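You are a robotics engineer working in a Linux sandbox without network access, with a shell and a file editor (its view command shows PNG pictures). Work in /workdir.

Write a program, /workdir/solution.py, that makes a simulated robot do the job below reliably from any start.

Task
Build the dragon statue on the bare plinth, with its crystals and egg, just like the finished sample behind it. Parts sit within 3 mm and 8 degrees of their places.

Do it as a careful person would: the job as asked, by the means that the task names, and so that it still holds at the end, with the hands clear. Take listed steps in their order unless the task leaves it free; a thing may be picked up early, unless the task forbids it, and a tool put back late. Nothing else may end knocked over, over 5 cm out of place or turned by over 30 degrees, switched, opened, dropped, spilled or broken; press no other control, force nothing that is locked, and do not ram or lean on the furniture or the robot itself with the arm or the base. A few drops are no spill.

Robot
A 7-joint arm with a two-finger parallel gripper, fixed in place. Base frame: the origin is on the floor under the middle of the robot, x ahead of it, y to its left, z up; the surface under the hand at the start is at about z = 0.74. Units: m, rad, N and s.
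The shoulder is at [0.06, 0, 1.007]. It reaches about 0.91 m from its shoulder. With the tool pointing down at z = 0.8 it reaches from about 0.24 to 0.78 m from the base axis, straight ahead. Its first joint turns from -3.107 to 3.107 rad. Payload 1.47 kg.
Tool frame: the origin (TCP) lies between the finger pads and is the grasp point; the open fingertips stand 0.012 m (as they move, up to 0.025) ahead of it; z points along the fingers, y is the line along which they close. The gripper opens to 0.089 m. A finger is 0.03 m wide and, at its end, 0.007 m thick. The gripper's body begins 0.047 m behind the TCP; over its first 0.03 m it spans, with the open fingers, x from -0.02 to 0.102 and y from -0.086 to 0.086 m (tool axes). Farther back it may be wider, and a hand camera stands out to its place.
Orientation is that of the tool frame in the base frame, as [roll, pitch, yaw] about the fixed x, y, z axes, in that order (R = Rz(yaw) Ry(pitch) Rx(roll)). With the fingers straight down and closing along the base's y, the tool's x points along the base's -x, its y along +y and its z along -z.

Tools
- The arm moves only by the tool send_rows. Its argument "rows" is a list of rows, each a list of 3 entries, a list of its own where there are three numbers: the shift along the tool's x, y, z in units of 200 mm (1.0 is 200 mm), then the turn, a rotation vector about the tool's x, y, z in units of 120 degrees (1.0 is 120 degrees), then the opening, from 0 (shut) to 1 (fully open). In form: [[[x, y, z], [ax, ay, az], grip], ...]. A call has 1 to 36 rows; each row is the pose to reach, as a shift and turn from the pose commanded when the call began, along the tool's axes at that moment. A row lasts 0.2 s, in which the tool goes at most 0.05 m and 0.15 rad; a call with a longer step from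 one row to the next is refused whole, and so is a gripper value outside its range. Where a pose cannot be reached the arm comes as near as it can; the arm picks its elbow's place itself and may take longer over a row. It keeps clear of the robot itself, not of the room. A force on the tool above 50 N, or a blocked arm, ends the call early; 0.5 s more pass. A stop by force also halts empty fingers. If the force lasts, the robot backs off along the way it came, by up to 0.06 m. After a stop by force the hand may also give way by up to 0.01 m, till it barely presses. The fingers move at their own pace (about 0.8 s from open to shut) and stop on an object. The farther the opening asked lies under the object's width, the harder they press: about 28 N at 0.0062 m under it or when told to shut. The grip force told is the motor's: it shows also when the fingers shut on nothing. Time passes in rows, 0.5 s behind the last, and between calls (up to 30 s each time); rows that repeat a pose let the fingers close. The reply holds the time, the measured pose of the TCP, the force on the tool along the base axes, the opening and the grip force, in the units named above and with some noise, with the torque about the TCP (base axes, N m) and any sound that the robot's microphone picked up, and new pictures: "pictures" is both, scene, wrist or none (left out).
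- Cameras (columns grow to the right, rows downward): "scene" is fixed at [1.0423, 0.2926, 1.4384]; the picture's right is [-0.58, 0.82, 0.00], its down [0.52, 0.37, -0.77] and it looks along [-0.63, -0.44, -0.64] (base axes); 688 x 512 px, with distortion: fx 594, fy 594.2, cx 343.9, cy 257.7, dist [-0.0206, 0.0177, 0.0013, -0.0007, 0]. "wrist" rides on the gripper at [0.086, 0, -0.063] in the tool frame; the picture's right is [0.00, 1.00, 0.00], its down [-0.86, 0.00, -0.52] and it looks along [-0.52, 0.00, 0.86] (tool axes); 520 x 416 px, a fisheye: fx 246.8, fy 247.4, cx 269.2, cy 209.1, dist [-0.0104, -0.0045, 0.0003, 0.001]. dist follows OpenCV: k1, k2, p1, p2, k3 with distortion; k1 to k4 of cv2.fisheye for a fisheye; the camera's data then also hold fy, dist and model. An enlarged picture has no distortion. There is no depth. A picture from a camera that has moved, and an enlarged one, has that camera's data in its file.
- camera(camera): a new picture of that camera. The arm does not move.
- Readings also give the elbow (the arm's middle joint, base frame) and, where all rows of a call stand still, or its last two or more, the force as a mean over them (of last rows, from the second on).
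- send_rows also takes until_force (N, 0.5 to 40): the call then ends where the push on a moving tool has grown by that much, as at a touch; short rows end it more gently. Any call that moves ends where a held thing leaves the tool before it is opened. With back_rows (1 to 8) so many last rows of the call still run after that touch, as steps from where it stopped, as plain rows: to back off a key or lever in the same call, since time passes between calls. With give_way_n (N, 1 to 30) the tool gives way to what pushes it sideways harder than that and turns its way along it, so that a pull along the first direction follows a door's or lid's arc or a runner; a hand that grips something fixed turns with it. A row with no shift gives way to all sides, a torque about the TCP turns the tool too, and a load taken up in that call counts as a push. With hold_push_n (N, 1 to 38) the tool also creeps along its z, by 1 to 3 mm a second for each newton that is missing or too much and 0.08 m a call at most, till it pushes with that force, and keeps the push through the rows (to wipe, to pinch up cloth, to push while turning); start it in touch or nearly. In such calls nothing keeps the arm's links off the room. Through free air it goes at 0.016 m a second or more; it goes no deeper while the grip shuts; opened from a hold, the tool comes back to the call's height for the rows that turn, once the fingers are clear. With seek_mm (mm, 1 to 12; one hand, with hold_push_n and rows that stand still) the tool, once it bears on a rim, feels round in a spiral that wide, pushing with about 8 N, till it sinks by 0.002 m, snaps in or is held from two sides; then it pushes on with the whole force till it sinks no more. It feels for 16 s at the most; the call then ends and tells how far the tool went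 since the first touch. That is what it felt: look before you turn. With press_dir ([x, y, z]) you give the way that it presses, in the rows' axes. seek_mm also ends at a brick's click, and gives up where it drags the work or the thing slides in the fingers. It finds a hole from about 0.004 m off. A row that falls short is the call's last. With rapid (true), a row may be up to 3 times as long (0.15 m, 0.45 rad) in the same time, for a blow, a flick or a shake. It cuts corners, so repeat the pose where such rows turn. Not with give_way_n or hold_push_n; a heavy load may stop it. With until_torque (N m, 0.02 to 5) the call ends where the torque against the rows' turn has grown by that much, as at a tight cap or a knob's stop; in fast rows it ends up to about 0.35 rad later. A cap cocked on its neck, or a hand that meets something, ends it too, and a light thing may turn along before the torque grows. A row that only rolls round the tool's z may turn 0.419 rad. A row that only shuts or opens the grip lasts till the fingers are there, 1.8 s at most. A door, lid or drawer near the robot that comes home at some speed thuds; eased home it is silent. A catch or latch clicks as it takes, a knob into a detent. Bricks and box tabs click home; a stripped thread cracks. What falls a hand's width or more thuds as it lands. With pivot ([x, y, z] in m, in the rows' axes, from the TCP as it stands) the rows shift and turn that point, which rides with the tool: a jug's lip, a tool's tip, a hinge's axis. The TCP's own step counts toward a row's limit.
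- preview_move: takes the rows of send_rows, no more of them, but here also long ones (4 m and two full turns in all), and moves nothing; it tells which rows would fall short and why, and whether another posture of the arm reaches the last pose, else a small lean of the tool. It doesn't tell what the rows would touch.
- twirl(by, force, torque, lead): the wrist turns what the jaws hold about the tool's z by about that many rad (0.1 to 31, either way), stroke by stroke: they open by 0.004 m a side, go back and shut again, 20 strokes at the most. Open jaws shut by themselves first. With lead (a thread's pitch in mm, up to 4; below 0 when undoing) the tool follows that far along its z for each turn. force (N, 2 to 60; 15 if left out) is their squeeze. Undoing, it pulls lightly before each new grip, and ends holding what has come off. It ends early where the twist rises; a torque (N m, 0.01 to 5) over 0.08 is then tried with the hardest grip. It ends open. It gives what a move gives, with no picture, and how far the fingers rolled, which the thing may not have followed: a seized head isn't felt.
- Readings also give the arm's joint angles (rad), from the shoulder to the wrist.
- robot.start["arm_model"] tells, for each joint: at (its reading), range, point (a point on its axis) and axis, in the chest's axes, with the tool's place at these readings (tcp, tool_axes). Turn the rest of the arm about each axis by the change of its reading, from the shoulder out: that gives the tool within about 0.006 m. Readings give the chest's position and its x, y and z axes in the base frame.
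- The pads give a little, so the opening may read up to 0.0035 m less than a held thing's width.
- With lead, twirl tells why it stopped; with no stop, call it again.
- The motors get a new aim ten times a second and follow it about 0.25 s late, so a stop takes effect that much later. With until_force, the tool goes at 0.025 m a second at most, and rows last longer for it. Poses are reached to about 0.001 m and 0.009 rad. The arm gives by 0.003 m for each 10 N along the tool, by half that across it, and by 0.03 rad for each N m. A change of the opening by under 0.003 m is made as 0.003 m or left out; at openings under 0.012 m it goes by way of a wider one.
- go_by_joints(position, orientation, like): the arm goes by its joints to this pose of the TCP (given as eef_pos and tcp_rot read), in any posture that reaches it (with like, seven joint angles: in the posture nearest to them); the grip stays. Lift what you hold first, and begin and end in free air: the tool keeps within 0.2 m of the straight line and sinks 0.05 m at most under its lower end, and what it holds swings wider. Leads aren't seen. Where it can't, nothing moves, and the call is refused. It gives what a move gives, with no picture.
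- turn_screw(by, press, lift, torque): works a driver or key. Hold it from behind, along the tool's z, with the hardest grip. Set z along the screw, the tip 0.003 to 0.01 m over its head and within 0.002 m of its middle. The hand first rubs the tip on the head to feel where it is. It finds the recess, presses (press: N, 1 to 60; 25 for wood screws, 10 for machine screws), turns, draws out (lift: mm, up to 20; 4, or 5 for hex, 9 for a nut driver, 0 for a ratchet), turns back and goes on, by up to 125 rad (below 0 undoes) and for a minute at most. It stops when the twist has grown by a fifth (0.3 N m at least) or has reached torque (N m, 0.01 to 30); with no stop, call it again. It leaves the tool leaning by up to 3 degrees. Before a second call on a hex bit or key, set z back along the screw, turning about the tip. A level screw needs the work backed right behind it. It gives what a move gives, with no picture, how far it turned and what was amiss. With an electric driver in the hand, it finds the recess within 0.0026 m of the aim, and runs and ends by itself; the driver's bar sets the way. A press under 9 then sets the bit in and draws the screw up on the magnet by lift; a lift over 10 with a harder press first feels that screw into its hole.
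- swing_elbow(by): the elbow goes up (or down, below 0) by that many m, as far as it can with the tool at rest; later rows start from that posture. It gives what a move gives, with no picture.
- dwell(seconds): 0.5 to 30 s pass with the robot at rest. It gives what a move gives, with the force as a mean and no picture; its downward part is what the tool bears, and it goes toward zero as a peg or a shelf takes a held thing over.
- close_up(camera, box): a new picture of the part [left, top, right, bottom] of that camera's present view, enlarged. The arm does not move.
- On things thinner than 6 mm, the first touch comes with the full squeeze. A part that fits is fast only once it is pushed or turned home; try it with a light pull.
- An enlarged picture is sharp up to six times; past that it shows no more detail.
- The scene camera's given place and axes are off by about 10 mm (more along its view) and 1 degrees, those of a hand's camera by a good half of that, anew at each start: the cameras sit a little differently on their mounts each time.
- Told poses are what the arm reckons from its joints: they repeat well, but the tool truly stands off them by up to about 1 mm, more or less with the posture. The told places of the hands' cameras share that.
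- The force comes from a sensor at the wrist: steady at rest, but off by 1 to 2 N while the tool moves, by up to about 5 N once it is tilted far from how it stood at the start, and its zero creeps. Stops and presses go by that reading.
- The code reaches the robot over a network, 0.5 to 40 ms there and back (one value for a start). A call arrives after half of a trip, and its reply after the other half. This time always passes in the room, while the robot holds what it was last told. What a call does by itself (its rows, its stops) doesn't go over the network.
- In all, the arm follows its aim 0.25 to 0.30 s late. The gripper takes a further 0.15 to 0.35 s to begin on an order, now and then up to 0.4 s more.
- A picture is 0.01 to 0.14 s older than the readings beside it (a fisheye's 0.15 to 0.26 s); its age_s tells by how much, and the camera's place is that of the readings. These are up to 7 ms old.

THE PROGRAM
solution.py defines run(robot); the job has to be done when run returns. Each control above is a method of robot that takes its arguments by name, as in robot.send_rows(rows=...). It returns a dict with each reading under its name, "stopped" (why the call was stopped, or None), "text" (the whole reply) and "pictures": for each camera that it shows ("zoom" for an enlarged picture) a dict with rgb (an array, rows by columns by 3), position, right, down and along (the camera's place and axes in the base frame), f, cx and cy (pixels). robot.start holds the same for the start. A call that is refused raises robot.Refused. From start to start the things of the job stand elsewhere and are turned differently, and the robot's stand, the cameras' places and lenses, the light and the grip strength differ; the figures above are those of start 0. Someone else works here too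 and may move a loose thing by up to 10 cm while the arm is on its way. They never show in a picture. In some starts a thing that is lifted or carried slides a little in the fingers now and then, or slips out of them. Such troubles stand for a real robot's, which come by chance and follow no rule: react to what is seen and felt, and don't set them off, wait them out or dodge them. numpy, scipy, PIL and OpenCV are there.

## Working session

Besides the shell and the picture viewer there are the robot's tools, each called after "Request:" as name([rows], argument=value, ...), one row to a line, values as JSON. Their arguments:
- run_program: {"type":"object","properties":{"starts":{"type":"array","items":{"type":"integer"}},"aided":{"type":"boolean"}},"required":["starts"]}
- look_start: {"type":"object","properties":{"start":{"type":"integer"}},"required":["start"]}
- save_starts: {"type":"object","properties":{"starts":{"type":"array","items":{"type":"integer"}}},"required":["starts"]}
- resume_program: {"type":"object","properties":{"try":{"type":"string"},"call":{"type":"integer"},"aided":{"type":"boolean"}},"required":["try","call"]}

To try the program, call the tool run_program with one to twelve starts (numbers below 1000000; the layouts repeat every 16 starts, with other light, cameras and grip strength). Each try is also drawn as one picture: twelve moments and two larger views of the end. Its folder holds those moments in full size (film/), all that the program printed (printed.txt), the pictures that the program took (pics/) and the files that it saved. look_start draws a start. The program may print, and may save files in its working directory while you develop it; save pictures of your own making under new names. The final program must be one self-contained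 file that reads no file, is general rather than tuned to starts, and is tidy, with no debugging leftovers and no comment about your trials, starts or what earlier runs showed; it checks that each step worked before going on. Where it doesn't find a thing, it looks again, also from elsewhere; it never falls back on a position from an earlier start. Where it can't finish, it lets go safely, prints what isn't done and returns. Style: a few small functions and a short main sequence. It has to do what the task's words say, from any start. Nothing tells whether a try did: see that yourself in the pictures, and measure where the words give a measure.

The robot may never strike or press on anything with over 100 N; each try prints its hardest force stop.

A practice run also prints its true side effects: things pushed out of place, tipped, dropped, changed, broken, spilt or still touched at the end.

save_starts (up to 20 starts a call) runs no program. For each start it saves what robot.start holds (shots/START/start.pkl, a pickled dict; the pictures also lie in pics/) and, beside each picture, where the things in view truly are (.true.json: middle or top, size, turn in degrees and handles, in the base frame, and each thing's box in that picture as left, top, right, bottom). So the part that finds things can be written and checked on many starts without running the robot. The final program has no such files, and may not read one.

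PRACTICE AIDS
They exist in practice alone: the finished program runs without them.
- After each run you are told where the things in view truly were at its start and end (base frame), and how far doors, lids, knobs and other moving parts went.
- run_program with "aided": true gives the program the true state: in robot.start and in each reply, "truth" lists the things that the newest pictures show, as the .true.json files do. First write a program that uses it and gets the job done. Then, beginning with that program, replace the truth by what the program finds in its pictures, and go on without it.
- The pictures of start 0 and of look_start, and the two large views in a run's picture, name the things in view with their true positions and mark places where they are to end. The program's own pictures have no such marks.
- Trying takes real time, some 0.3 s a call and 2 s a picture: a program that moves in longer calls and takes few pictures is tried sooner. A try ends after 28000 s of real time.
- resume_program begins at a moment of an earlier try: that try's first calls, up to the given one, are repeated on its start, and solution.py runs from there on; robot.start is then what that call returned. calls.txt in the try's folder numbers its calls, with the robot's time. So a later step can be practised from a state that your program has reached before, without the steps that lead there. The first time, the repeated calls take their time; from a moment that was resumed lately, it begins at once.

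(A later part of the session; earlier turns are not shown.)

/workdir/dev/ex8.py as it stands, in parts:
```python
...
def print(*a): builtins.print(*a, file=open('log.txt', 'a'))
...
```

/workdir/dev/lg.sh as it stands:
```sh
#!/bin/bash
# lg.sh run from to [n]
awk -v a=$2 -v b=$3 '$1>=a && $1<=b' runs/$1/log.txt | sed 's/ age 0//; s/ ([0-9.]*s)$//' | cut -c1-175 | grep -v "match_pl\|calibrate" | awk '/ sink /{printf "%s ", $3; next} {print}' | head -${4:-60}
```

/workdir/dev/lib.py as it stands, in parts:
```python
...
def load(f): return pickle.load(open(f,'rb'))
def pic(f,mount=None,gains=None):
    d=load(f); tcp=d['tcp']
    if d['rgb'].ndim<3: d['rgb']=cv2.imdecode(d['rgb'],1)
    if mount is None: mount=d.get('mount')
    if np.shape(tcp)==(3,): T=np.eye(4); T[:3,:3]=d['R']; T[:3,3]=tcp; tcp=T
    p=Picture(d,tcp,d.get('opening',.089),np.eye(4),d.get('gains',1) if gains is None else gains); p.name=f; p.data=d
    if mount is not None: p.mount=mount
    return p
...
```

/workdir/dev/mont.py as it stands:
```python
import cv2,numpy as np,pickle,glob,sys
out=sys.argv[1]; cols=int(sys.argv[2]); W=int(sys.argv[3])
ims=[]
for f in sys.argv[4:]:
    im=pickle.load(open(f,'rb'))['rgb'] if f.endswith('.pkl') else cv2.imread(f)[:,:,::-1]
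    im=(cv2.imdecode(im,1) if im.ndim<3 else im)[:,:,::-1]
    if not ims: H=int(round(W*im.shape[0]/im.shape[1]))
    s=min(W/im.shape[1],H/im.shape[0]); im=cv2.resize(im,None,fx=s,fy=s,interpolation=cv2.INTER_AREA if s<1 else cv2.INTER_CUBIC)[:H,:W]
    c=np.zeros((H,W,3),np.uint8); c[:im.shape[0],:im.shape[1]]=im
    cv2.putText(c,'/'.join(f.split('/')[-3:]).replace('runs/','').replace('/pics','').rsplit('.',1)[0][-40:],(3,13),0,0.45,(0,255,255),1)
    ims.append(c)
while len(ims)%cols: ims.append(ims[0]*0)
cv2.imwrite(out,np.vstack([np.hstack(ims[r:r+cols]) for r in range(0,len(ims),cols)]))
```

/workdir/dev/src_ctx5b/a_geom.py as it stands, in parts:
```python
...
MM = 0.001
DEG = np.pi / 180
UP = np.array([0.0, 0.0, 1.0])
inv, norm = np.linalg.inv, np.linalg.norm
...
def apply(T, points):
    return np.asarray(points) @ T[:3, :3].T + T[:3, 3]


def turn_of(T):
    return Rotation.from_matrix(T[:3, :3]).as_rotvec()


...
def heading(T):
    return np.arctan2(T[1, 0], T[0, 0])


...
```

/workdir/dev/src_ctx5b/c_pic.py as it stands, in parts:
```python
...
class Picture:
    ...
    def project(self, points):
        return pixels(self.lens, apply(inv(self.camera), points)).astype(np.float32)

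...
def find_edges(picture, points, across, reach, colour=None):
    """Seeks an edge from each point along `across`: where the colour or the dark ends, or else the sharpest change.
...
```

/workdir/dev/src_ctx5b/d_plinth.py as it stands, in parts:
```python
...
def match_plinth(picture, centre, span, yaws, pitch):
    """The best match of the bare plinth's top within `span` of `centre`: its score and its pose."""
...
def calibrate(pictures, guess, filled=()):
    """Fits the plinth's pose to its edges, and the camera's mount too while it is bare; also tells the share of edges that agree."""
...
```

Request:
run_program(starts=[54,55,56,57,58,59,60,61], aided=true)

```text
start 54: the program ran to its end; ended at 1089 s after 711 calls; force stops 0; side effects: none; picture: runs/021_start54/film.png
truly, at the start (base frame, m): dragon body middle [0.485, 0.012, 0.803], turned -90.0 degrees; dragon tail middle [0.483, -0.369, 0.793], turned -90.0 degrees; tall crystal middle [0.48, -0.48, 0.799], turned -90.0 degrees; short crystal middle [0.58, 0.1, 0.788], turned -90.0 degrees; dragon egg middle [0.48, 0.105, 0.785], turned -90.0 degrees; right dragon wing middle [0.661, -0.396, 0.817], turned -90.0 degrees; left dragon wing middle [0.663, 0.034, 0.817], turned -90.0 degrees; dragon neck middle [0.578, -0.46, 0.792], turned 0.0 degrees; dragon head middle [0.57, -0.005, 0.79], turned -90.0 degrees; bare dragon plinth middle [0.59, -0.19, 0.77], turned -90.0 degrees; figurine board middle [0.57, -0.19, 0.764], turned -90.0 degrees
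truly, at the end (base frame, m): dragon body middle [0.6, -0.188, 0.813], turned -90.0 degrees; dragon tail middle [0.583, -0.266, 0.803], turned -90.0 degrees; tall crystal middle [0.628, -0.112, 0.809], turned -90.0 degrees; short crystal middle [0.552, -0.112, 0.798], turned -90.0 degrees; dragon egg middle [0.544, -0.178, 0.795], turned -90.0 degrees; right dragon wing middle [0.636, -0.234, 0.899], turned -90.0 degrees; left dragon wing middle [0.564, -0.234, 0.899], turned -90.0 degrees; dragon neck middle [0.6, -0.167, 0.876], turned -90.0 degrees; dragon head middle [0.599, -0.156, 0.924], turned -90.0 degrees; bare dragon plinth middle [0.59, -0.19, 0.77], turned -90.0 degrees; figurine board middle [0.57, -0.19, 0.764], turned -90.0 degrees; sample dragon statue middle [0.836, -0.032, 0.841], turned -92.0 degrees
truly, parts that move: reel deck zero button slides from 0 (shut) to 2 (open) mm: -0 at the start, -0 to -0 on the way, -0 at the end; reel deck stop button slides from 0 (shut) to 2 (open) mm: -0 at the start, -0 to -0 on the way, -0 at the end; reel deck play button slides from 0 (shut) to 2 (open) mm: -0 at the start, -0 to -0 on the way, -0 at the end
The statue is built.

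start 55: the program ran to its end; ended at 1073 s after 667 calls; force stops 0; side effects: none; picture: runs/021_start55/film.png
truly, at the start (base frame, m): dragon body middle [0.535, 0.012, 0.803], turned -90.0 degrees; dragon tail middle [0.533, -0.369, 0.793], turned -90.0 degrees; tall crystal middle [0.53, -0.48, 0.799], turned -90.0 degrees; short crystal middle [0.63, 0.1, 0.788], turned -90.0 degrees; dragon egg middle [0.53, 0.105, 0.785], turned -90.0 degrees; right dragon wing middle [0.711, -0.396, 0.817], turned -90.0 degrees; left dragon wing middle [0.713, 0.034, 0.817], turned -90.0 degrees; dragon neck middle [0.628, -0.46, 0.792], turned 0.0 degrees; dragon head middle [0.62, -0.005, 0.79], turned -90.0 degrees; bare dragon plinth middle [0.64, -0.19, 0.77], turned -90.0 degrees; figurine board middle [0.62, -0.19, 0.764], turned -90.0 degrees
truly, at the end (base frame, m): dragon body middle [0.65, -0.188, 0.813], turned -90.0 degrees; dragon tail middle [0.634, -0.265, 0.803], turned -90.0 degrees; tall crystal middle [0.678, -0.112, 0.809], turned -90.0 degrees; short crystal middle [0.603, -0.112, 0.798], turned -90.0 degrees; dragon egg middle [0.594, -0.178, 0.795], turned -90.0 degrees; right dragon wing middle [0.686, -0.234, 0.899], turned -90.0 degrees; left dragon wing middle [0.613, -0.234, 0.899], turned -90.0 degrees; dragon neck middle [0.65, -0.167, 0.876], turned -90.0 degrees; dragon head middle [0.65, -0.155, 0.924], turned -90.0 degrees; bare dragon plinth middle [0.64, -0.19, 0.77], turned -90.0 degrees; figurine board middle [0.62, -0.19, 0.764], turned -90.0 degrees; sample dragon statue middle [0.901, -0.017, 0.841], turned -93.0 degrees
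The statue is built.

start 56: the program ran to its end; ended at 1077 s after 669 calls; force stops 0; side effects: none; picture: runs/021_start56/film.png
truly, at the start (base frame, m): dragon body middle [0.535, 0.012, 0.803], turned -90.0 degrees; dragon tail middle [0.533, -0.369, 0.793], turned -90.0 degrees; tall crystal middle [0.53, -0.48, 0.799], turned -90.0 degrees; short crystal middle [0.63, 0.1, 0.788], turned -90.0 degrees; dragon egg middle [0.53, 0.105, 0.785], turned -90.0 degrees; right dragon wing middle [0.711, -0.396, 0.817], turned -90.0 degrees; left dragon wing middle [0.713, 0.034, 0.817], turned -90.0 degrees; dragon neck middle [0.628, -0.46, 0.792], turned 0.0 degrees; dragon head middle [0.62, -0.005, 0.79], turned -90.0 degrees; bare dragon plinth middle [0.64, -0.19, 0.77], turned -90.0 degrees; figurine board middle [0.62, -0.19, 0.764], turned -90.0 degrees
truly, at the end (base frame, m): dragon body middle [0.65, -0.188, 0.813], turned -90.0 degrees; dragon tail middle [0.633, -0.265, 0.803], turned -90.0 degrees; tall crystal middle [0.678, -0.112, 0.809], turned -91.0 degrees; short crystal middle [0.602, -0.112, 0.798], turned -90.0 degrees; dragon egg middle [0.594, -0.178, 0.795], turned -90.0 degrees; right dragon wing middle [0.686, -0.233, 0.899], turned -90.0 degrees; left dragon wing middle [0.614, -0.234, 0.899], turned -90.0 degrees; dragon neck middle [0.649, -0.167, 0.876], turned -90.0 degrees; dragon head middle [0.649, -0.155, 0.924], turned -90.0 degrees; bare dragon plinth middle [0.64, -0.19, 0.77], turned -90.0 degrees; figurine board middle [0.62, -0.19, 0.764], turned -90.0 degrees; sample dragon statue middle [0.913, -0.028, 0.841], turned -84.0 degrees
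truly, parts that move: reel deck wind button slides from 0 (shut) to 2 (open) mm: -0 at the start, -0 to -0 on the way, -0 at the end; reel deck rewind button slides from 0 (shut) to 2 (open) mm: -0 at the start, -0 to -0 on the way, -0 at the end
The statue is built.

start 57: the program ran to its end; ended at 1087 s after 667 calls; force stops 0; side effects: none; picture: runs/021_start57/film.png
truly, at the start (base frame, m): dragon body middle [0.585, 0.012, 0.803], turned -90.0 degrees; dragon tail middle [0.583, -0.369, 0.793], turned -90.0 degrees; tall crystal middle [0.58, -0.48, 0.799], turned -90.0 degrees; short crystal middle [0.68, 0.1, 0.788], turned -90.0 degrees; dragon egg middle [0.58, 0.105, 0.785], turned -90.0 degrees; right dragon wing middle [0.761, -0.396, 0.817], turned -90.0 degrees; left dragon wing middle [0.763, 0.034, 0.817], turned -90.0 degrees; dragon neck middle [0.678, -0.46, 0.792], turned 0.0 degrees; dragon head middle [0.67, -0.005, 0.79], turned -90.0 degrees; reel deck speed knob middle [0.245, 0.475, 0.9], turned to 0.0 degrees (shut 0.0, open 60.0); reel deck rewind button middle [0.49, 0.475, 0.894], slid to -0.0 (shut 0.0, open 0.002); reel deck wind button middle [0.532, 0.475, 0.894], slid to -0.0 (shut 0.0, open 0.002); reel deck play button middle [0.574, 0.475, 0.894], slid to -0.0 (shut 0.0, open 0.002)
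truly, at the end (base frame, m): dragon body middle [0.7, -0.188, 0.813], turned -91.0 degrees; dragon tail middle [0.684, -0.265, 0.803], turned -90.0 degrees; tall crystal middle [0.728, -0.112, 0.809], turned -90.0 degrees; short crystal middle [0.652, -0.112, 0.798], turned -90.0 degrees; dragon egg middle [0.644, -0.178, 0.795], turned -90.0 degrees; right dragon wing middle [0.736, -0.234, 0.899], turned -91.0 degrees; left dragon wing middle [0.663, -0.233, 0.899], turned -91.0 degrees; dragon neck middle [0.701, -0.167, 0.876], turned -90.0 degrees; dragon head middle [0.701, -0.155, 0.924], turned -90.0 degrees; bare dragon plinth middle [0.69, -0.19, 0.77], turned -90.0 degrees; figurine board middle [0.67, -0.19, 0.764], turned -90.0 degrees; sample dragon statue middle [0.955, -0.091, 0.841], turned -82.0 degrees
truly, parts that move: reel deck speed knob turns from 0 (shut) to 60 (open) degrees: 0 at the start, 0 to 0 on the way, 0 at the end; reel deck rewind button slides from 0 (shut) to 2 (open) mm: -0 at the start, -0 to -0 on the way, -0 at the end; reel deck wind button slides from 0 (shut) to 2 (open) mm: -0 at the start, -0 to -0 on the way, -0 at the end; reel deck play button slides from 0 (shut) to 2 (open) mm: -0 at the start, -0 to -0 on the way, -0 at the end
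The statue is built.

start 58: the program ran to its end; ended at 1071 s after 655 calls; force stops 0; side effects: none; picture: runs/021_start58/film.png
truly, at the start (base frame, m): dragon body middle [0.535, 0.062, 0.803], turned -90.0 degrees; dragon tail middle [0.533, -0.319, 0.793], turned -90.0 degrees; tall crystal middle [0.53, -0.43, 0.799], turned -90.0 degrees; short crystal middle [0.63, 0.15, 0.788], turned -90.0 degrees; dragon egg middle [0.53, 0.155, 0.785], turned -90.0 degrees; right dragon wing middle [0.711, -0.346, 0.817], turned -90.0 degrees; left dragon wing middle [0.714, 0.084, 0.817], turned -90.0 degrees; dragon neck middle [0.628, -0.41, 0.792], turned 0.0 degrees; dragon head middle [0.62, 0.045, 0.79], turned -90.0 degrees; reel deck rewind button middle [0.44, 0.525, 0.894], slid to -0.0 (shut 0.0, open 0.002); reel deck wind button middle [0.482, 0.525, 0.894], slid to -0.0 (shut 0.0, open 0.002); reel deck play button middle [0.524, 0.525, 0.894], slid to -0.0 (shut 0.0, open 0.002); reel deck speed knob middle [0.195, 0.525, 0.9], turned to 0.0 degrees (shut 0.0, open 60.0); reel deck stop button middle [0.566, 0.525, 0.894], slid to -0.0 (shut 0.0, open 0.002); reel deck power switch middle [0.135, 0.525, 0.903], turned to -0.0 degrees (shut 0.0, open 44.0); reel deck zero button middle [0.608, 0.525, 0.894], slid to -0.0 (shut 0.0, open 0.002)
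truly, at the end (base frame, m): dragon body middle [0.651, -0.138, 0.813], turned -90.0 degrees; dragon tail middle [0.633, -0.216, 0.803], turned -89.0 degrees; tall crystal middle [0.679, -0.063, 0.809], turned -90.0 degrees; short crystal middle [0.603, -0.062, 0.798], turned -90.0 degrees; dragon egg middle [0.595, -0.128, 0.795], turned -90.0 degrees; right dragon wing middle [0.687, -0.184, 0.899], turned -90.0 degrees; left dragon wing middle [0.614, -0.184, 0.898], turned -90.0 degrees; dragon neck middle [0.651, -0.117, 0.876], turned -90.0 degrees; dragon head middle [0.651, -0.105, 0.924], turned -90.0 degrees; bare dragon plinth middle [0.64, -0.14, 0.77], turned -90.0 degrees; figurine board middle [0.62, -0.14, 0.764], turned -90.0 degrees; sample dragon statue middle [0.903, 0.034, 0.841], turned -91.0 degrees
truly, parts that move: reel deck rewind button slides from 0 (shut) to 2 (open) mm: -0 at the start, -0 to -0 on the way, -0 at the end; reel deck wind button slides from 0 (shut) to 2 (open) mm: -0 at the start, -0 to -0 on the way, -0 at the end; reel deck play button slides from 0 (shut) to 2 (open) mm: -0 at the start, -0 to -0 on the way, -0 at the end; reel deck speed knob turns from 0 (shut) to 60 (open) degrees: 0 at the start, 0 to 0 on the way, 0 at the end; reel deck stop button slides from 0 (shut) to 2 (open) mm: -0 at the start, -0 to -0 on the way, -0 at the end; reel deck power switch turns from 0 (shut) to 44 (open) degrees: -0 at the start, -0 to -0 on the way, -0 at the end; reel deck zero button slides from 0 (shut) to 2 (open) mm: -0 at the start, -0 to -0 on the way, -0 at the end
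The statue is built.

start 59: the program ran to its end; ended at 974 s after 704 calls; force stops 0; side effects: none; picture: runs/021_start59/film.png
truly, at the start (base frame, m): dragon body middle [0.485, 0.012, 0.803], turned -90.0 degrees; dragon tail middle [0.483, -0.369, 0.793], turned -90.0 degrees; tall crystal middle [0.48, -0.48, 0.799], turned -90.0 degrees; short crystal middle [0.58, 0.1, 0.788], turned -90.0 degrees; dragon egg middle [0.48, 0.105, 0.785], turned -90.0 degrees; right dragon wing middle [0.661, -0.396, 0.817], turned -90.0 degrees; left dragon wing middle [0.663, 0.034, 0.817], turned -90.0 degrees; dragon neck middle [0.578, -0.46, 0.792], turned 0.0 degrees; dragon head middle [0.57, -0.005, 0.79], turned -90.0 degrees; bare dragon plinth middle [0.59, -0.19, 0.77], turned -90.0 degrees; figurine board middle [0.57, -0.19, 0.764], turned -90.0 degrees
truly, at the end (base frame, m): dragon body middle [0.483, 0.01, 0.803], turned 1.0 degrees; dragon tail middle [0.583, -0.267, 0.803], turned -90.0 degrees; tall crystal middle [0.627, -0.112, 0.809], turned -90.0 degrees; short crystal middle [0.551, -0.113, 0.798], turned -90.0 degrees; dragon egg middle [0.544, -0.179, 0.795], turned -90.0 degrees; right dragon wing middle [0.661, -0.397, 0.817], turned -90.0 degrees; left dragon wing middle [0.663, 0.033, 0.817], turned -90.0 degrees; dragon neck middle [0.577, -0.46, 0.792], turned 0.0 degrees; dragon head middle [0.569, -0.005, 0.79], turned -90.0 degrees; bare dragon plinth middle [0.59, -0.19, 0.77], turned -90.0 degrees; figurine board middle [0.57, -0.19, 0.764], turned -90.0 degrees
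truly, parts that move: reel deck zero button slides from 0 (shut) to 2 (open) mm: -0 at the start, -0 to -0 on the way, -0 at the end; reel deck stop button slides from 0 (shut) to 2 (open) mm: -0 at the start, -0 to -0 on the way, -0 at the end; reel deck play button slides from 0 (shut) to 2 (open) mm: -0 at the start, -0 to -0 on the way, -0 at the end; reel deck wind button slides from 0 (shut) to 2 (open) mm: -0 at the start, -0 to -0 on the way, -0 at the end; reel deck rewind button slides from 0 (shut) to 2 (open) mm: -0 at the start, -0 to -0 on the way, -0 at the end
The statue is built.

start 60: the program ran to its end; ended at 1247 s after 848 calls; force stops 0; side effects: none; picture: runs/021_start60/film.png
truly, at the start (base frame, m): dragon body middle [0.585, 0.012, 0.803], turned -90.0 degrees; dragon tail middle [0.583, -0.369, 0.793], turned -90.0 degrees; tall crystal middle [0.58, -0.48, 0.799], turned -90.0 degrees; short crystal middle [0.68, 0.1, 0.788], turned -90.0 degrees; dragon egg middle [0.58, 0.105, 0.785], turned -90.0 degrees; right dragon wing middle [0.762, -0.396, 0.817], turned -90.0 degrees; left dragon wing middle [0.763, 0.034, 0.817], turned -90.0 degrees; dragon neck middle [0.678, -0.46, 0.792], turned 0.0 degrees; dragon head middle [0.67, -0.004, 0.79], turned -90.0 degrees; reel deck rewind button middle [0.49, 0.475, 0.894], slid to -0.0 (shut 0.0, open 0.002); reel deck wind button middle [0.532, 0.475, 0.894], slid to -0.0 (shut 0.0, open 0.002); reel deck play button middle [0.574, 0.475, 0.894], slid to -0.0 (shut 0.0, open 0.002); reel deck stop button middle [0.616, 0.475, 0.894], slid to -0.0 (shut 0.0, open 0.002); reel deck zero button middle [0.658, 0.475, 0.894], slid to -0.0 (shut 0.0,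 open 0.002); reel deck speed knob middle [0.245, 0.475, 0.9], turned to 0.0 degrees (shut 0.0, open 60.0); reel deck power switch middle [0.185, 0.475, 0.903], turned to -0.0 degrees (shut 0.0, open 44.0)
truly, at the end (base frame, m): dragon body middle [0.7, -0.188, 0.813], turned -91.0 degrees; dragon tail middle [0.684, -0.265, 0.803], turned -90.0 degrees; tall crystal middle [0.729, -0.112, 0.809], turned -91.0 degrees; short crystal middle [0.653, -0.112, 0.798], turned -90.0 degrees; dragon egg middle [0.644, -0.178, 0.795], turned -90.0 degrees; right dragon wing middle [0.783, -0.381, 0.775], turned -100.0 degrees; left dragon wing middle [0.752, 0.012, 0.792], turned -71.0 degrees; dragon neck middle [0.701, -0.167, 0.876], turned -91.0 degrees; dragon head middle [0.701, -0.156, 0.924], turned -91.0 degrees; bare dragon plinth middle [0.69, -0.19, 0.77], turned -90.0 degrees; figurine board middle [0.67, -0.19, 0.764], turned -90.0 degrees; sample dragon statue middle [0.936, -0.071, 0.841], turned -81.0 degrees
truly, parts that move: reel deck rewind button slides from 0 (shut) to 2 (open) mm: -0 at the start, -0 to -0 on the way, -0 at the end; reel deck wind button slides from 0 (shut) to 2 (open) mm: -0 at the start, -0 to -0 on the way, -0 at the end; reel deck play button slides from 0 (shut) to 2 (open) mm: -0 at the start, -0 to -0 on the way, -0 at the end; reel deck stop button slides from 0 (shut) to 2 (open) mm: -0 at the start, -0 to -0 on the way, -0 at the end; reel deck zero button slides from 0 (shut) to 2 (open) mm: -0 at the start, -0 to -0 on the way, -0 at the end; reel deck speed knob turns from 0 (shut) to 60 (open) degrees: 0 at the start, 0 to 0 on the way, 0 at the end; reel deck power switch turns from 0 (shut) to 44 (open) degrees: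 -0 at the start, -0 to -0 on the way, -0 at the end
The statue is built.

start 61: the program ran to its end; ended at 1057 s after 662 calls; force stops 0; side effects: none; picture: runs/021_start61/film.png
truly, at the start (base frame, m): dragon body middle [0.535, 0.012, 0.803], turned -90.0 degrees; dragon tail middle [0.533, -0.369, 0.793], turned -90.0 degrees; tall crystal middle [0.53, -0.48, 0.799], turned -90.0 degrees; short crystal middle [0.63, 0.1, 0.788], turned -90.0 degrees; dragon egg middle [0.53, 0.105, 0.785], turned -90.0 degrees; right dragon wing middle [0.711, -0.396, 0.817], turned -90.0 degrees; left dragon wing middle [0.713, 0.034, 0.817], turned -90.0 degrees; dragon neck middle [0.628, -0.46, 0.792], turned 0.0 degrees; dragon head middle [0.62, -0.005, 0.79], turned -90.0 degrees; reel deck rewind button middle [0.44, 0.475, 0.894], slid to -0.0 (shut 0.0, open 0.002); reel deck wind button middle [0.482, 0.475, 0.894], slid to -0.0 (shut 0.0, open 0.002); reel deck speed knob middle [0.195, 0.475, 0.9], turned to 0.0 degrees (shut 0.0, open 60.0); reel deck play button middle [0.524, 0.475, 0.894], slid to -0.0 (shut 0.0, open 0.002); reel deck stop button middle [0.566, 0.475, 0.894], slid to -0.0 (shut 0.0, open 0.002); reel deck zero button middle [0.608, 0.475, 0.894], slid to -0.0 (shut 0.0, open 0.002); red patch plug middle [0.702, 0.214, 0.747], turned 180.0 degrees
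truly, at the end (base frame, m): dragon body middle [0.65, -0.188, 0.813], turned -90.0 degrees; dragon tail middle [0.634, -0.266, 0.803], turned -90.0 degrees; tall crystal middle [0.678, -0.112, 0.809], turned -90.0 degrees; short crystal middle [0.602, -0.112, 0.798], turned -90.0 degrees; dragon egg middle [0.594, -0.178, 0.795], turned -90.0 degrees; right dragon wing middle [0.686, -0.234, 0.899], turned -90.0 degrees; left dragon wing middle [0.614, -0.234, 0.899], turned -90.0 degrees; dragon neck middle [0.65, -0.167, 0.876], turned -90.0 degrees; dragon head middle [0.65, -0.156, 0.924], turned -92.0 degrees; bare dragon plinth middle [0.64, -0.19, 0.77], turned -90.0 degrees; figurine board middle [0.62, -0.19, 0.764], turned -90.0 degrees; sample dragon statue middle [0.906, -0.018, 0.841], turned -88.0 degrees
truly, parts that move: reel deck rewind button slides from 0 (shut) to 2 (open) mm: -0 at the start, -0 to -0 on the way, -0 at the end; reel deck wind button slides from 0 (shut) to 2 (open) mm: -0 at the start, -0 to -0 on the way, -0 at the end; reel deck speed knob turns from 0 (shut) to 60 (open) degrees: 0 at the start, 0 to 0 on the way, 0 at the end; reel deck play button slides from 0 (shut) to 2 (open) mm: -0 at the start, -0 to -0 on the way, -0 at the end; reel deck stop button slides from 0 (shut) to 2 (open) mm: -0 at the start, -0 to -0 on the way, -0 at the end; reel deck zero button slides from 0 (shut) to 2 (open) mm: -0 at the start, -0 to -0 on the way, -0 at the end
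The statue is built.
```

```bash
cd /workdir; dev/lg.sh 021_start59 560 1000 24;  echo; dev/lg.sh 021_start60 770 1300 40; grep -h "REFUSED\|SHORT" runs/021*/log.txt | cut -c1-400 | head -5
```

```text
 565.5 locate body 0.89 [484.    9.9 773.6] yaw 90 tilt 0.2 | err [-1.  -0.1 -0. ] true yaw -90.0 tilt 0 p84
 565.5 plan goal cost 0.0 rise 0 lean 0 roll 1.2 width 49.1 risk 0.0 () | pick lean 0 roll 1.6 of 58
 578.9 pick True opening 48.3 of 49.1
 606.9   shown rise 15 lean 27 [87, 88, 89, 90, 91] None [ 609.3 -160.9  852.8] yaw 7 tilt 26.7 | err [ 1.  -0.7  2.7] true yaw -174.0 tilt 24
 611.7 plan goal cost 0.0 rise 0 lean 0 roll 1.2 width 49.1 risk 0.0 []
18.6 18.8 18.6 19.1 19.0  661.4 plug_in False
 686.2   shown rise 15 lean 27 [94, 95, 96, 97, 98] None [ 609.9 -160.7  853.2] yaw 7 tilt 26.8 | err [ 1.5 -0.5  4.1] true yaw -175.0 tilt 23
 691.2 plan goal cost 0.0 rise 0 lean 0 roll 1.2 width 49.1 risk 0.0 ['goal']
18.7 18.9 18.3 19.2 19.5  741.5 plug_in False
 766.3   shown rise 15 lean 27 [101, 102, 103, 104, 105] None [ 609.7 -160.   852.9] yaw 7 tilt 26.7 | err [ 1.5 -0.8  3.8] true yaw -175.0 tilt 23
 771.1 plan stand cost 0.0 rise 0 lean 0 roll 0.0 width 49.1 risk 0.0 ['goal', 'goal']
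 800.0   shown rise 0 lean 30 [108, 109, 110, 111, 112] None [507.1  21.  830.1] yaw 103 tilt 30.0 | err [-2.   1.5  2.9] true yaw -83.0 tilt 30
 804.9 plan stand cost 0.0 rise 0 lean 0 roll 0.0 width 49.1 risk 0.0 ['goal', 'goal']
18.5 18.2 14.2 18.6 17.7  864.9 plug_in False
 889.7   shown rise 0 lean 30 [115, 116, 117, 118, 119] None [506.6  20.6 830.6] yaw 103 tilt 29.9 | err [-1.5  0.3  1.4] true yaw -82.0 tilt 30
 894.6 plan stand cost 0.0 rise 0 lean 0 roll 0.0 width 49.1 risk 0.0 ['goal', 'goal', 'stand']
16.7 16.9 10.9 3.7  952.7 plug_in True
 972.4   placed 0.89 [483.9  10.3 773.6] yaw -179 tilt 0.3 | err [-1.2  0.2 -0. ] true yaw 1.0 tilt 0
 974.4 END

 775.5 locate right wing 0.98 [ 739.5 -360.3  774.5] yaw 89 tilt 0.2 | err [-1.3 -1.3  0.3] true yaw -90.0 tilt 0 p110
 775.5 plan goal cost 0.0 rise 0 lean 23 roll 0.7 width 11.0 risk 0.0 () | pick lean 23 roll 0.5 of 58
 790.6 pick True opening 11.6 of 11.0
 818.0   shown rise 45 lean 26 [113, 114, 115, 116, 117] None [ 757.9 -173.8  979.9] yaw 2 tilt 47.5 | err [-1.7 -1.2 -0.6] true yaw 180.0 tilt 50
 823.0 plan goal cost 0.0 rise 0 lean 23 roll 0.7 width 11.0 risk 0.0 []
12.4 12.5 12.4 12.3 12.6  877.7 plug_in False
 902.4   shown rise 45 lean 26 [120, 121, 122, 123, 124] None [ 758.2 -174.1  979.7] yaw 1 tilt 47.9 | err [-4.4 -3.4 -1.2] true yaw 177.0 tilt 54
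 907.4 plan goal cost 0.0 rise 0 lean 23 roll 0.7 width 11.0 risk 0.0 ['goal']
12.6 12.2 12.4 12.5 12.3  962.1 plug_in False
 986.9   shown rise 45 lean 26 [127, 128, 129, 130, 131] None [ 758.3 -174.3  980.1] yaw 2 tilt 47.6 | err [-4.3 -3.7 -1.5] true yaw 177.0 tilt 54
 991.7 plan stand cost 0.0 rise 0 lean 23 roll 0.5 width 11.0 risk 0.0 ['goal', 'goal']
1037.3   shown rise 0 lean 33 [134, 135, 136, 137, 138] None [ 788.7 -336.5  856.3] yaw 3 tilt 54.6 | err [-2.6 -5.5 -2.1] true yaw 173.0 tilt 62
1039.8       REFUSED go_by_joints {'position': [0.75, -0.37, 1.17], 'like': [-0.49, 0.2, 0.0, 1.7, 0.0, 1.24, 0.56], 'orientation': [-2.89, -0.71, -1.15]} q [-0.733, 0.724, 0.
1039.8 plan stand cost 0.0 rise 0 lean 23 roll 0.5 width 11.0 risk 0.0 ['goal', 'goal']
1040.5       REFUSED go_by_joints {'position': [0.75, -0.37, 1.17], 'like': [-0.49, 0.2, 0.0, 1.7, 0.0, 1.24, 0.56], 'orientation': [-2.89, -0.71, -1.15]} q [-0.733, 0.724, 0.
1043.5       REFUSED go_by_joints {'position': [0.75, -0.37, 1.17], 'like': [-0.49, 0.2, 0.0, 1.7, 0.0, 1.24, -0.16], 'orientation': [-3.03, -0.74, -0.37]} q [-0.733, 0.724, 0
1045.4       REFUSED go_by_joints {'position': [0.75, -0.37, 1.17], 'like': [-0.49, 0.2, 0.0, 1.7, 0.0, 1.24, 0.53], 'orientation': [-2.55, -0.48, -1.18]} q [-0.733, 0.724, 0.
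1058.6   shown rise 0 lean 43 [141, 142, 143, 144, 145] None [ 803.4 -373.8 1158. ] yaw -50 tilt 64.6 | err [-5.6 -2.4 -5.9] true yaw 115.0 tilt 74
1062.0 plan stand cost 0.0 rise 0 lean 23 roll 0.5 width 11.0 risk 0.0 ['goal', 'goal', 'stand']
1062.7       REFUSED go_by_joints {'position': [0.75, -0.37, 1.17], 'like': [-0.49, 0.2, 0.0, 1.7, 0.0, 1.24, 0.56], 'orientation': [-2.89, -0.71, -1.15]} q [-0.749, 0.73, 0.2
1065.7       REFUSED go_by_joints {'position': [0.75, -0.37, 1.17], 'like': [-0.49, 0.2, 0.0, 1.7, 0.0, 1.24, -0.16], 'orientation': [-3.03, -0.74, -0.37]} q [-0.749, 0.73, 0.
1067.6       REFUSED go_by_joints {'position': [0.75, -0.37, 1.17], 'like': [-0.49, 0.2, 0.0, 1.7, 0.0, 1.24, 0.53], 'orientation': [-2.55, -0.48, -1.18]} q [-0.749, 0.73, 0.2
1080.8   shown rise 0 lean 43 [148, 149, 150, 151, 152] None [ 803.6 -374.1 1158.2] yaw -50 tilt 64.6 | err [-5.5 -2.8 -5.7] true yaw 115.0 tilt 74
1084.3 plan NONE ['goal', 'goal', 'stand', 'stand']
1088.4       REFUSED go_by_joints {'position': [0.76, -0.45, 1.17], 'like': [-0.56, 0.2, 0.0, 1.7, 0.0, 1.24, -0.56], 'orientation': [2.48, -0.77, 0.27]} q [-0.73, 0.726, 0.22
1107.4 set_down True
1110.3 ==== left wing call 753
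1127.4 locate left wing 0.93 [784.4  69.5 774.6] yaw 90 tilt 0.5 | err [-0.6 -0.7  0.1] true yaw -90.0 tilt 0 p155
1127.4 plan goal cost 0.0 rise 0 lean 8 roll -1.3 width 11.2 risk 0.0 () | pick lean 8 roll -0.9 of 58
1140.6 pick True opening 12.0 of 11.2
1143.4       STOP send_rows stopped in row 4: the held thing left the tool; the commanded pose is now the measured one
1147.5 ==== head call 777
1164.7 locate head 0.90 [669.8 -10.8 774.4] yaw 90 tilt 1.1 | err [-0.  -1.3  0.4] true yaw -90.0 tilt 0 p158
1164.7 plan goal cost 0.0 rise 0 lean 0 roll 1.3 width 26.7 risk 0.0 () | pick lean 0 roll 1.6 of 58
1176.6 pick True opening 23.9 of 26.7
1204.0   shown rise 0 lean 27 [161, 162, 163, 164, 165] None [ 704.6 -149.7  956.2] yaw 11 tilt 27.1 | err [ 0.4  0.6 -0.1] true yaw -169.0 tilt 28
1208.6 plan goal cost 0.0 rise 0 lean 0 roll 1.3 width 26.7 risk 0.0 []
0.9 1225.9 plug_in True
1245.1   placed 0.81 [ 700.3 -162.1  907.2] yaw 91 tilt 2.4 | err [-1.2 -1.3 -0.5] true yaw -91.0 tilt 0
1246.6 END
 279.2       REFUSED go_by_joints {'position': [0.54, -0.18, 1.13], 'like': [-0.35, 0.2, 0.0, 1.7, 0.0, 1.24, -2.0], 'orientation': [2.74, -0.13, 1.67]} q [-2.393, 0.255, 2.053, 1.812, 0.068, 1.14, -2.723] it found no way there; nothing moved
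 281.0       REFUSED go_by_joints {'position': [0.54, -0.18, 1.13], 'like': [-0.35, 0.2, 0.0, 1.7, 0.0, 1.24, -1.3], 'orientation': [2.91, -0.36, 0.99]} q [-2.393, 0.258, 2.054, 1.813, 0.066, 1.136, -2.721] it found no way there; nothing moved
1039.8       REFUSED go_by_joints {'position': [0.75, -0.37, 1.17], 'like': [-0.49, 0.2, 0.0, 1.7, 0.0, 1.24, 0.56], 'orientation': [-2.89, -0.71, -1.15]} q [-0.733, 0.724, 0.236, 0.787, 0.457, 0.988, 1.527] it found no way there; nothing moved
1040.5       REFUSED go_by_joints {'position': [0.75, -0.37, 1.17], 'like': [-0.49, 0.2, 0.0, 1.7, 0.0, 1.24, 0.56], 'orientation': [-2.89, -0.71, -1.15]} q [-0.733, 0.724, 0.236, 0.789, 0.459, 0.986, 1.525] it found no way there; nothing moved
1043.5       REFUSED go_by_joints {'position': [0.75, -0.37, 1.17], 'like': [-0.49, 0.2, 0.0, 1.7, 0.0, 1.24, -0.16], 'orientation': [-3.03, -0.74, -0.37]} q [-0.733, 0.724, 0.236, 0.789, 0.459, 0.986, 1.525] it found no way there; nothing moved
```

```bash
cd /workdir && cat > /tmp/v.py <<'EOF'
import pickle,sys,os
fs=[]
for s,names in [(54,['egg','neck']),(57,['head','right wing']),(59,['body']),(60,['tail'])]:
    R=f'runs/021_start{s}'; rec=pickle.load(open(R+'/rec.pkl','rb'))
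    for n in names: fs+=[f'{R}/p{k:03d}.pkl' for k in [rec[n]['room']]+rec[n]['views']]
os.system('python3 dev/mont.py /tmp/m.png 6 260 '+' '.join(fs))
EOF
python3 /tmp/v.py
```

```text
(no output)
```

View /tmp/m.png

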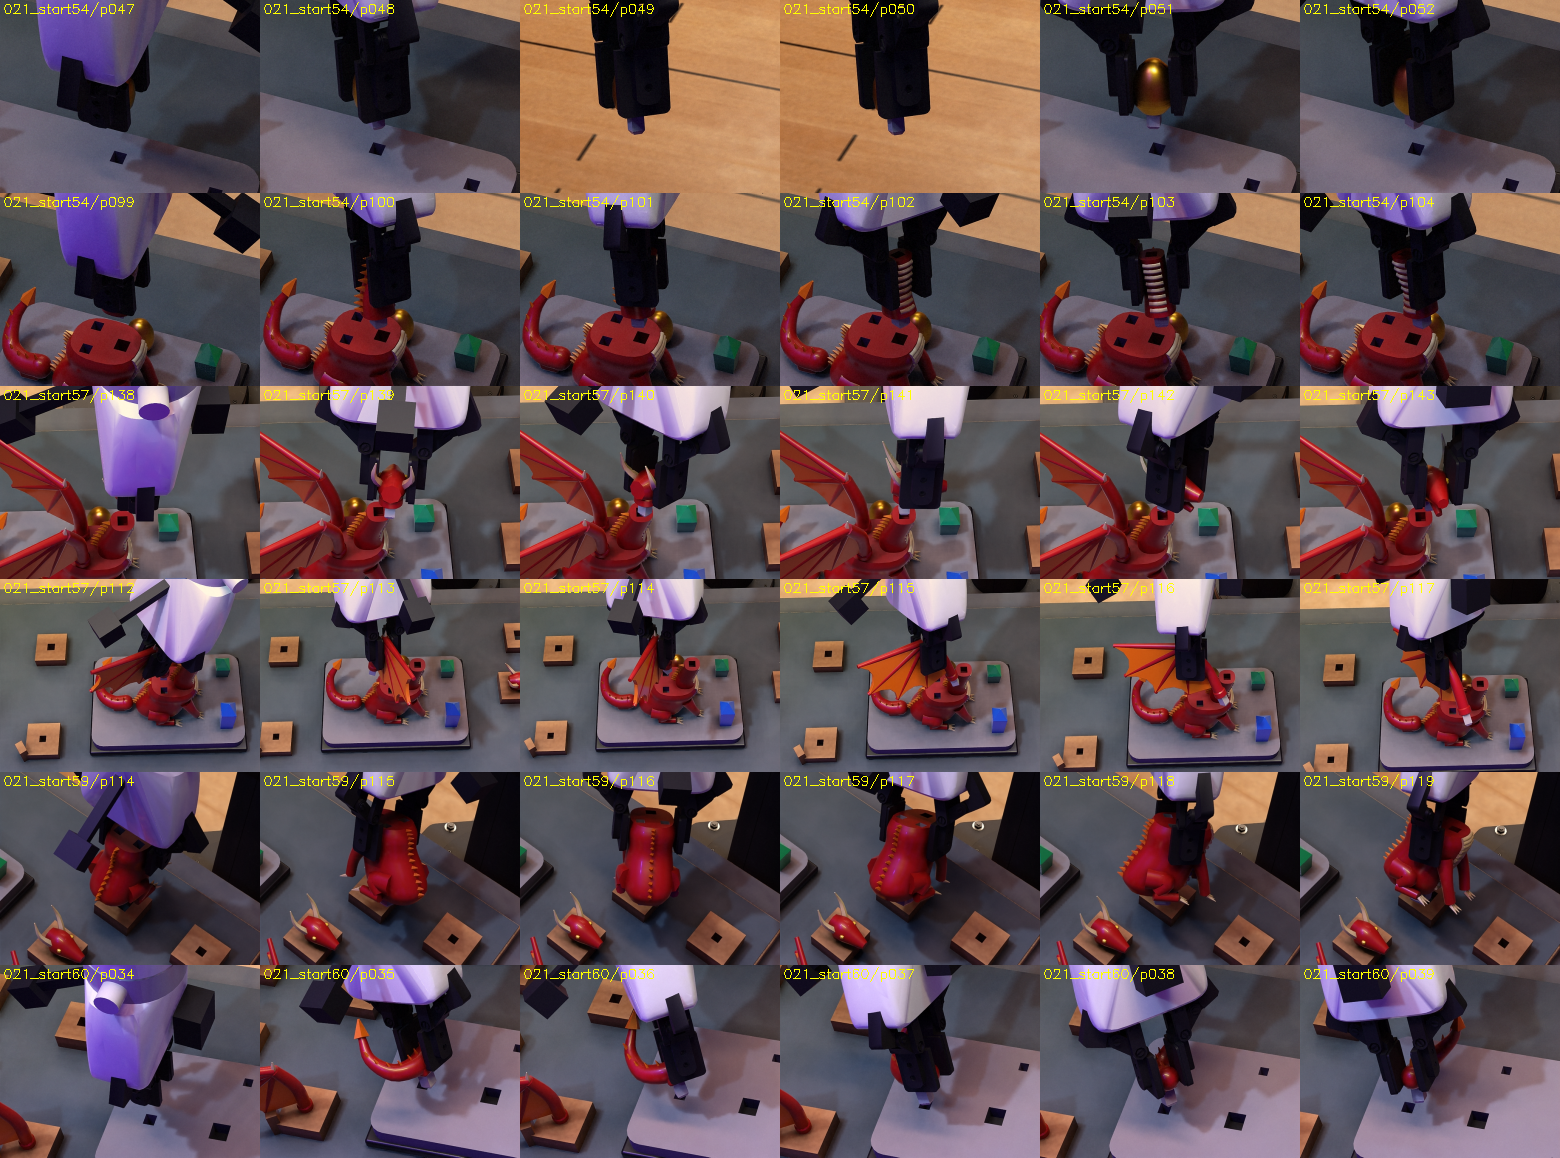

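```bash
cd /workdir && cat >> dev/lib.py <<'EOF'
OFFS = {'tail': (-9.4, 17.6, 19.5), 'egg': (0, 0, 11.6), 'short crystal': (0, 0, 13.9), 'tall crystal': (0, 0, 25), 'body': (2.1, 0, 29.4), 'neck': (2.7, 0, 18.1),
        'right wing': (-36.9, -21.6, 42.7), 'left wing': (-36.9, 22, 42.7), 'head': (5.3, 0, 16.1)}
def tname(n): return {'left wing': 'left dragon wing', 'right wing': 'right dragon wing'}.get(n, n if 'crystal' in n else 'dragon ' + n)
def truth_of(p,name):
    return next((t for t in p.data.get('truth') or [] if t['name']==tname(name)),None)
def P(R,n,**k): return pic(f'/workdir/runs/{R}/p{n:03d}.pkl',**k)
def overlay(p,part,T,scene,W=300):
    im=(255*(np.clip(p.rgb,0,255)/255)**.7).astype(np.uint8)[...,::-1].copy()
    u=p.project(apply(T,part.corners)); c=(u.min(0)+u.max(0))/2; h=np.ptp(u,axis=0).max()*.65; s=W/(2*h)
    im=cv2.warpAffine(im,np.array([[s,0,W/2-s*c[0]],[0,s,W/2-s*c[1]]]),(W,W),flags=cv2.INTER_CUBIC)
    for points,across,colour in contours(part,T,p,scene,1.5*MM):
        if len(points):
            found,clear=find_edges(p,points,across,1.5*MM,colour); ok=clear&(norm(found-points,axis=1)<.9*MM)
            for q,o in zip((p.project(points)-c)*s+W/2,ok): cv2.circle(im,(int(q[0]),int(q[1])),1,(0,255,0) if o else (255,255,0),-1)
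    return im
EOF
cat > dev/t32.py <<'EOF'
exec(open('/workdir/dev/lib.py').read())
out={}
for s in range(54,62):
    R=f'021_start{s}'; rec=load(f'runs/{R}/rec.pkl'); pl=rec['plinth']['pose']; res=[]
    for key in ('n','wide'):
        p=P(R,rec['plinth'][key]); 
        _,guess=match_plinth(p,pl[:3,3],0.05,[heading(pl)],1.5*MM)
        seen,mount,share=calibrate([p],guess)
        mount=inv(p.told)@pl@inv(seen)@p.told@mount
        fix=p.told@mount@inv(p.told); res.append(fix)
        print(s,key,'%.2f'%share,'guess off',(guess-pl)[:3,3]/MM,'shift',mount[:3,3]/MM,'turn',turn_of(mount)/DEG,'10cm up',(apply(inv(res[0])@fix,pl[:3,3]+.15*UP)-pl[:3,3]-.15*UP)/MM)
    out[R]=res
pickle.dump(out,open('/tmp/fix.pkl','wb'))
EOF
python3 dev/t32.py
```

```text
54 n 1.00 guess off [ 4.  -9.5  0. ] shift [ 7.12 -4.79  2.57] turn [-0.39  0.31  0.36] 10cm up [0. 0. 0.]
54 wide 1.00 guess off [ 4.  -9.5  0. ] shift [ 7.99 -2.63  2.43] turn [-0.28  0.29  0.38] 10cm up [ 0.29  0.57 -0.39]
55 n 1.00 guess off [32.5 -0.5  0. ] shift [ 8.77  3.41 -0.26] turn [0.48 1.42 0.24] 10cm up [0. 0. 0.]
55 wide 1.00 guess off [32.5 -2.   0. ] shift [ 7.57  2.44 -2.88] turn [0.4  1.54 0.26] 10cm up [-0.05  1.88  1.23]
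56 n 1.00 guess off [-0.5 52.   0. ] shift [-0.2   3.75  4.93] turn [-1.32  1.24  0.1 ] 10cm up [ 0.  0. -0.]
56 wide 1.00 guess off [-2. 52.  0.] shift [0.46 3.57 5.31] turn [-1.34  1.22  0.09] 10cm up [ 0.3   0.15 -0.36]
57 n 1.00 guess off [1. 1. 0.] shift [-1.24 -7.19 21.44] turn [-0.78  0.18  0.64] 10cm up [0. 0. 0.]
57 wide 1.00 guess off [-0.5  1.   0. ] shift [-0.17 -6.19 20.51] turn [-0.73  0.16  0.71] 10cm up [0.77 0.59 0.47]
58 n 1.00 guess off [2.5 7.  0. ] shift [-12.26  -3.29  13.63] turn [-0.19  0.86  1.37] 10cm up [-0.  0. -0.]
58 wide 1.00 guess off [2.5 7.  0. ] shift [-13.46  -4.46  13.49] turn [-0.26  0.94  1.39] 10cm up [-0.13 -0.09 -0.01]
59 n 1.00 guess off [-5.  -6.5  0. ] shift [5.59 3.1  2.31] turn [-0.25 -0.31 -0.26] 10cm up [ 0. -0.  0.]
59 wide 1.00 guess off [-5.  -6.5  0. ] shift [6.63 3.42 2.55] turn [-0.27 -0.35 -0.24] 10cm up [-0.11  0.58 -0.43]
60 n 1.00 guess off [-8.  -0.5  0. ] shift [-6.51  1.43 -9.31] turn [-0.32  0.53  0.74] 10cm up [0. 0. 0.]
60 wide 1.00 guess off [-8.  -0.5  0. ] shift [-10.01   0.38 -10.97] turn [-0.37  0.75  0.56] 10cm up [ 1.01 -0.05  0.97]
61 n 1.00 guess off [ -6.5 -11.    0. ] shift [ 3.13 -0.7  -7.11] turn [ 0.58 -0.12 -0.29] 10cm up [0. 0. 0.]
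61 wide 1.00 guess off [-6.5 -9.5  0. ] shift [ 3.22  0.41 -6.41] turn [ 0.63 -0.11 -0.3 ] 10cm up [ 0.21  0.05 -0.73]
```

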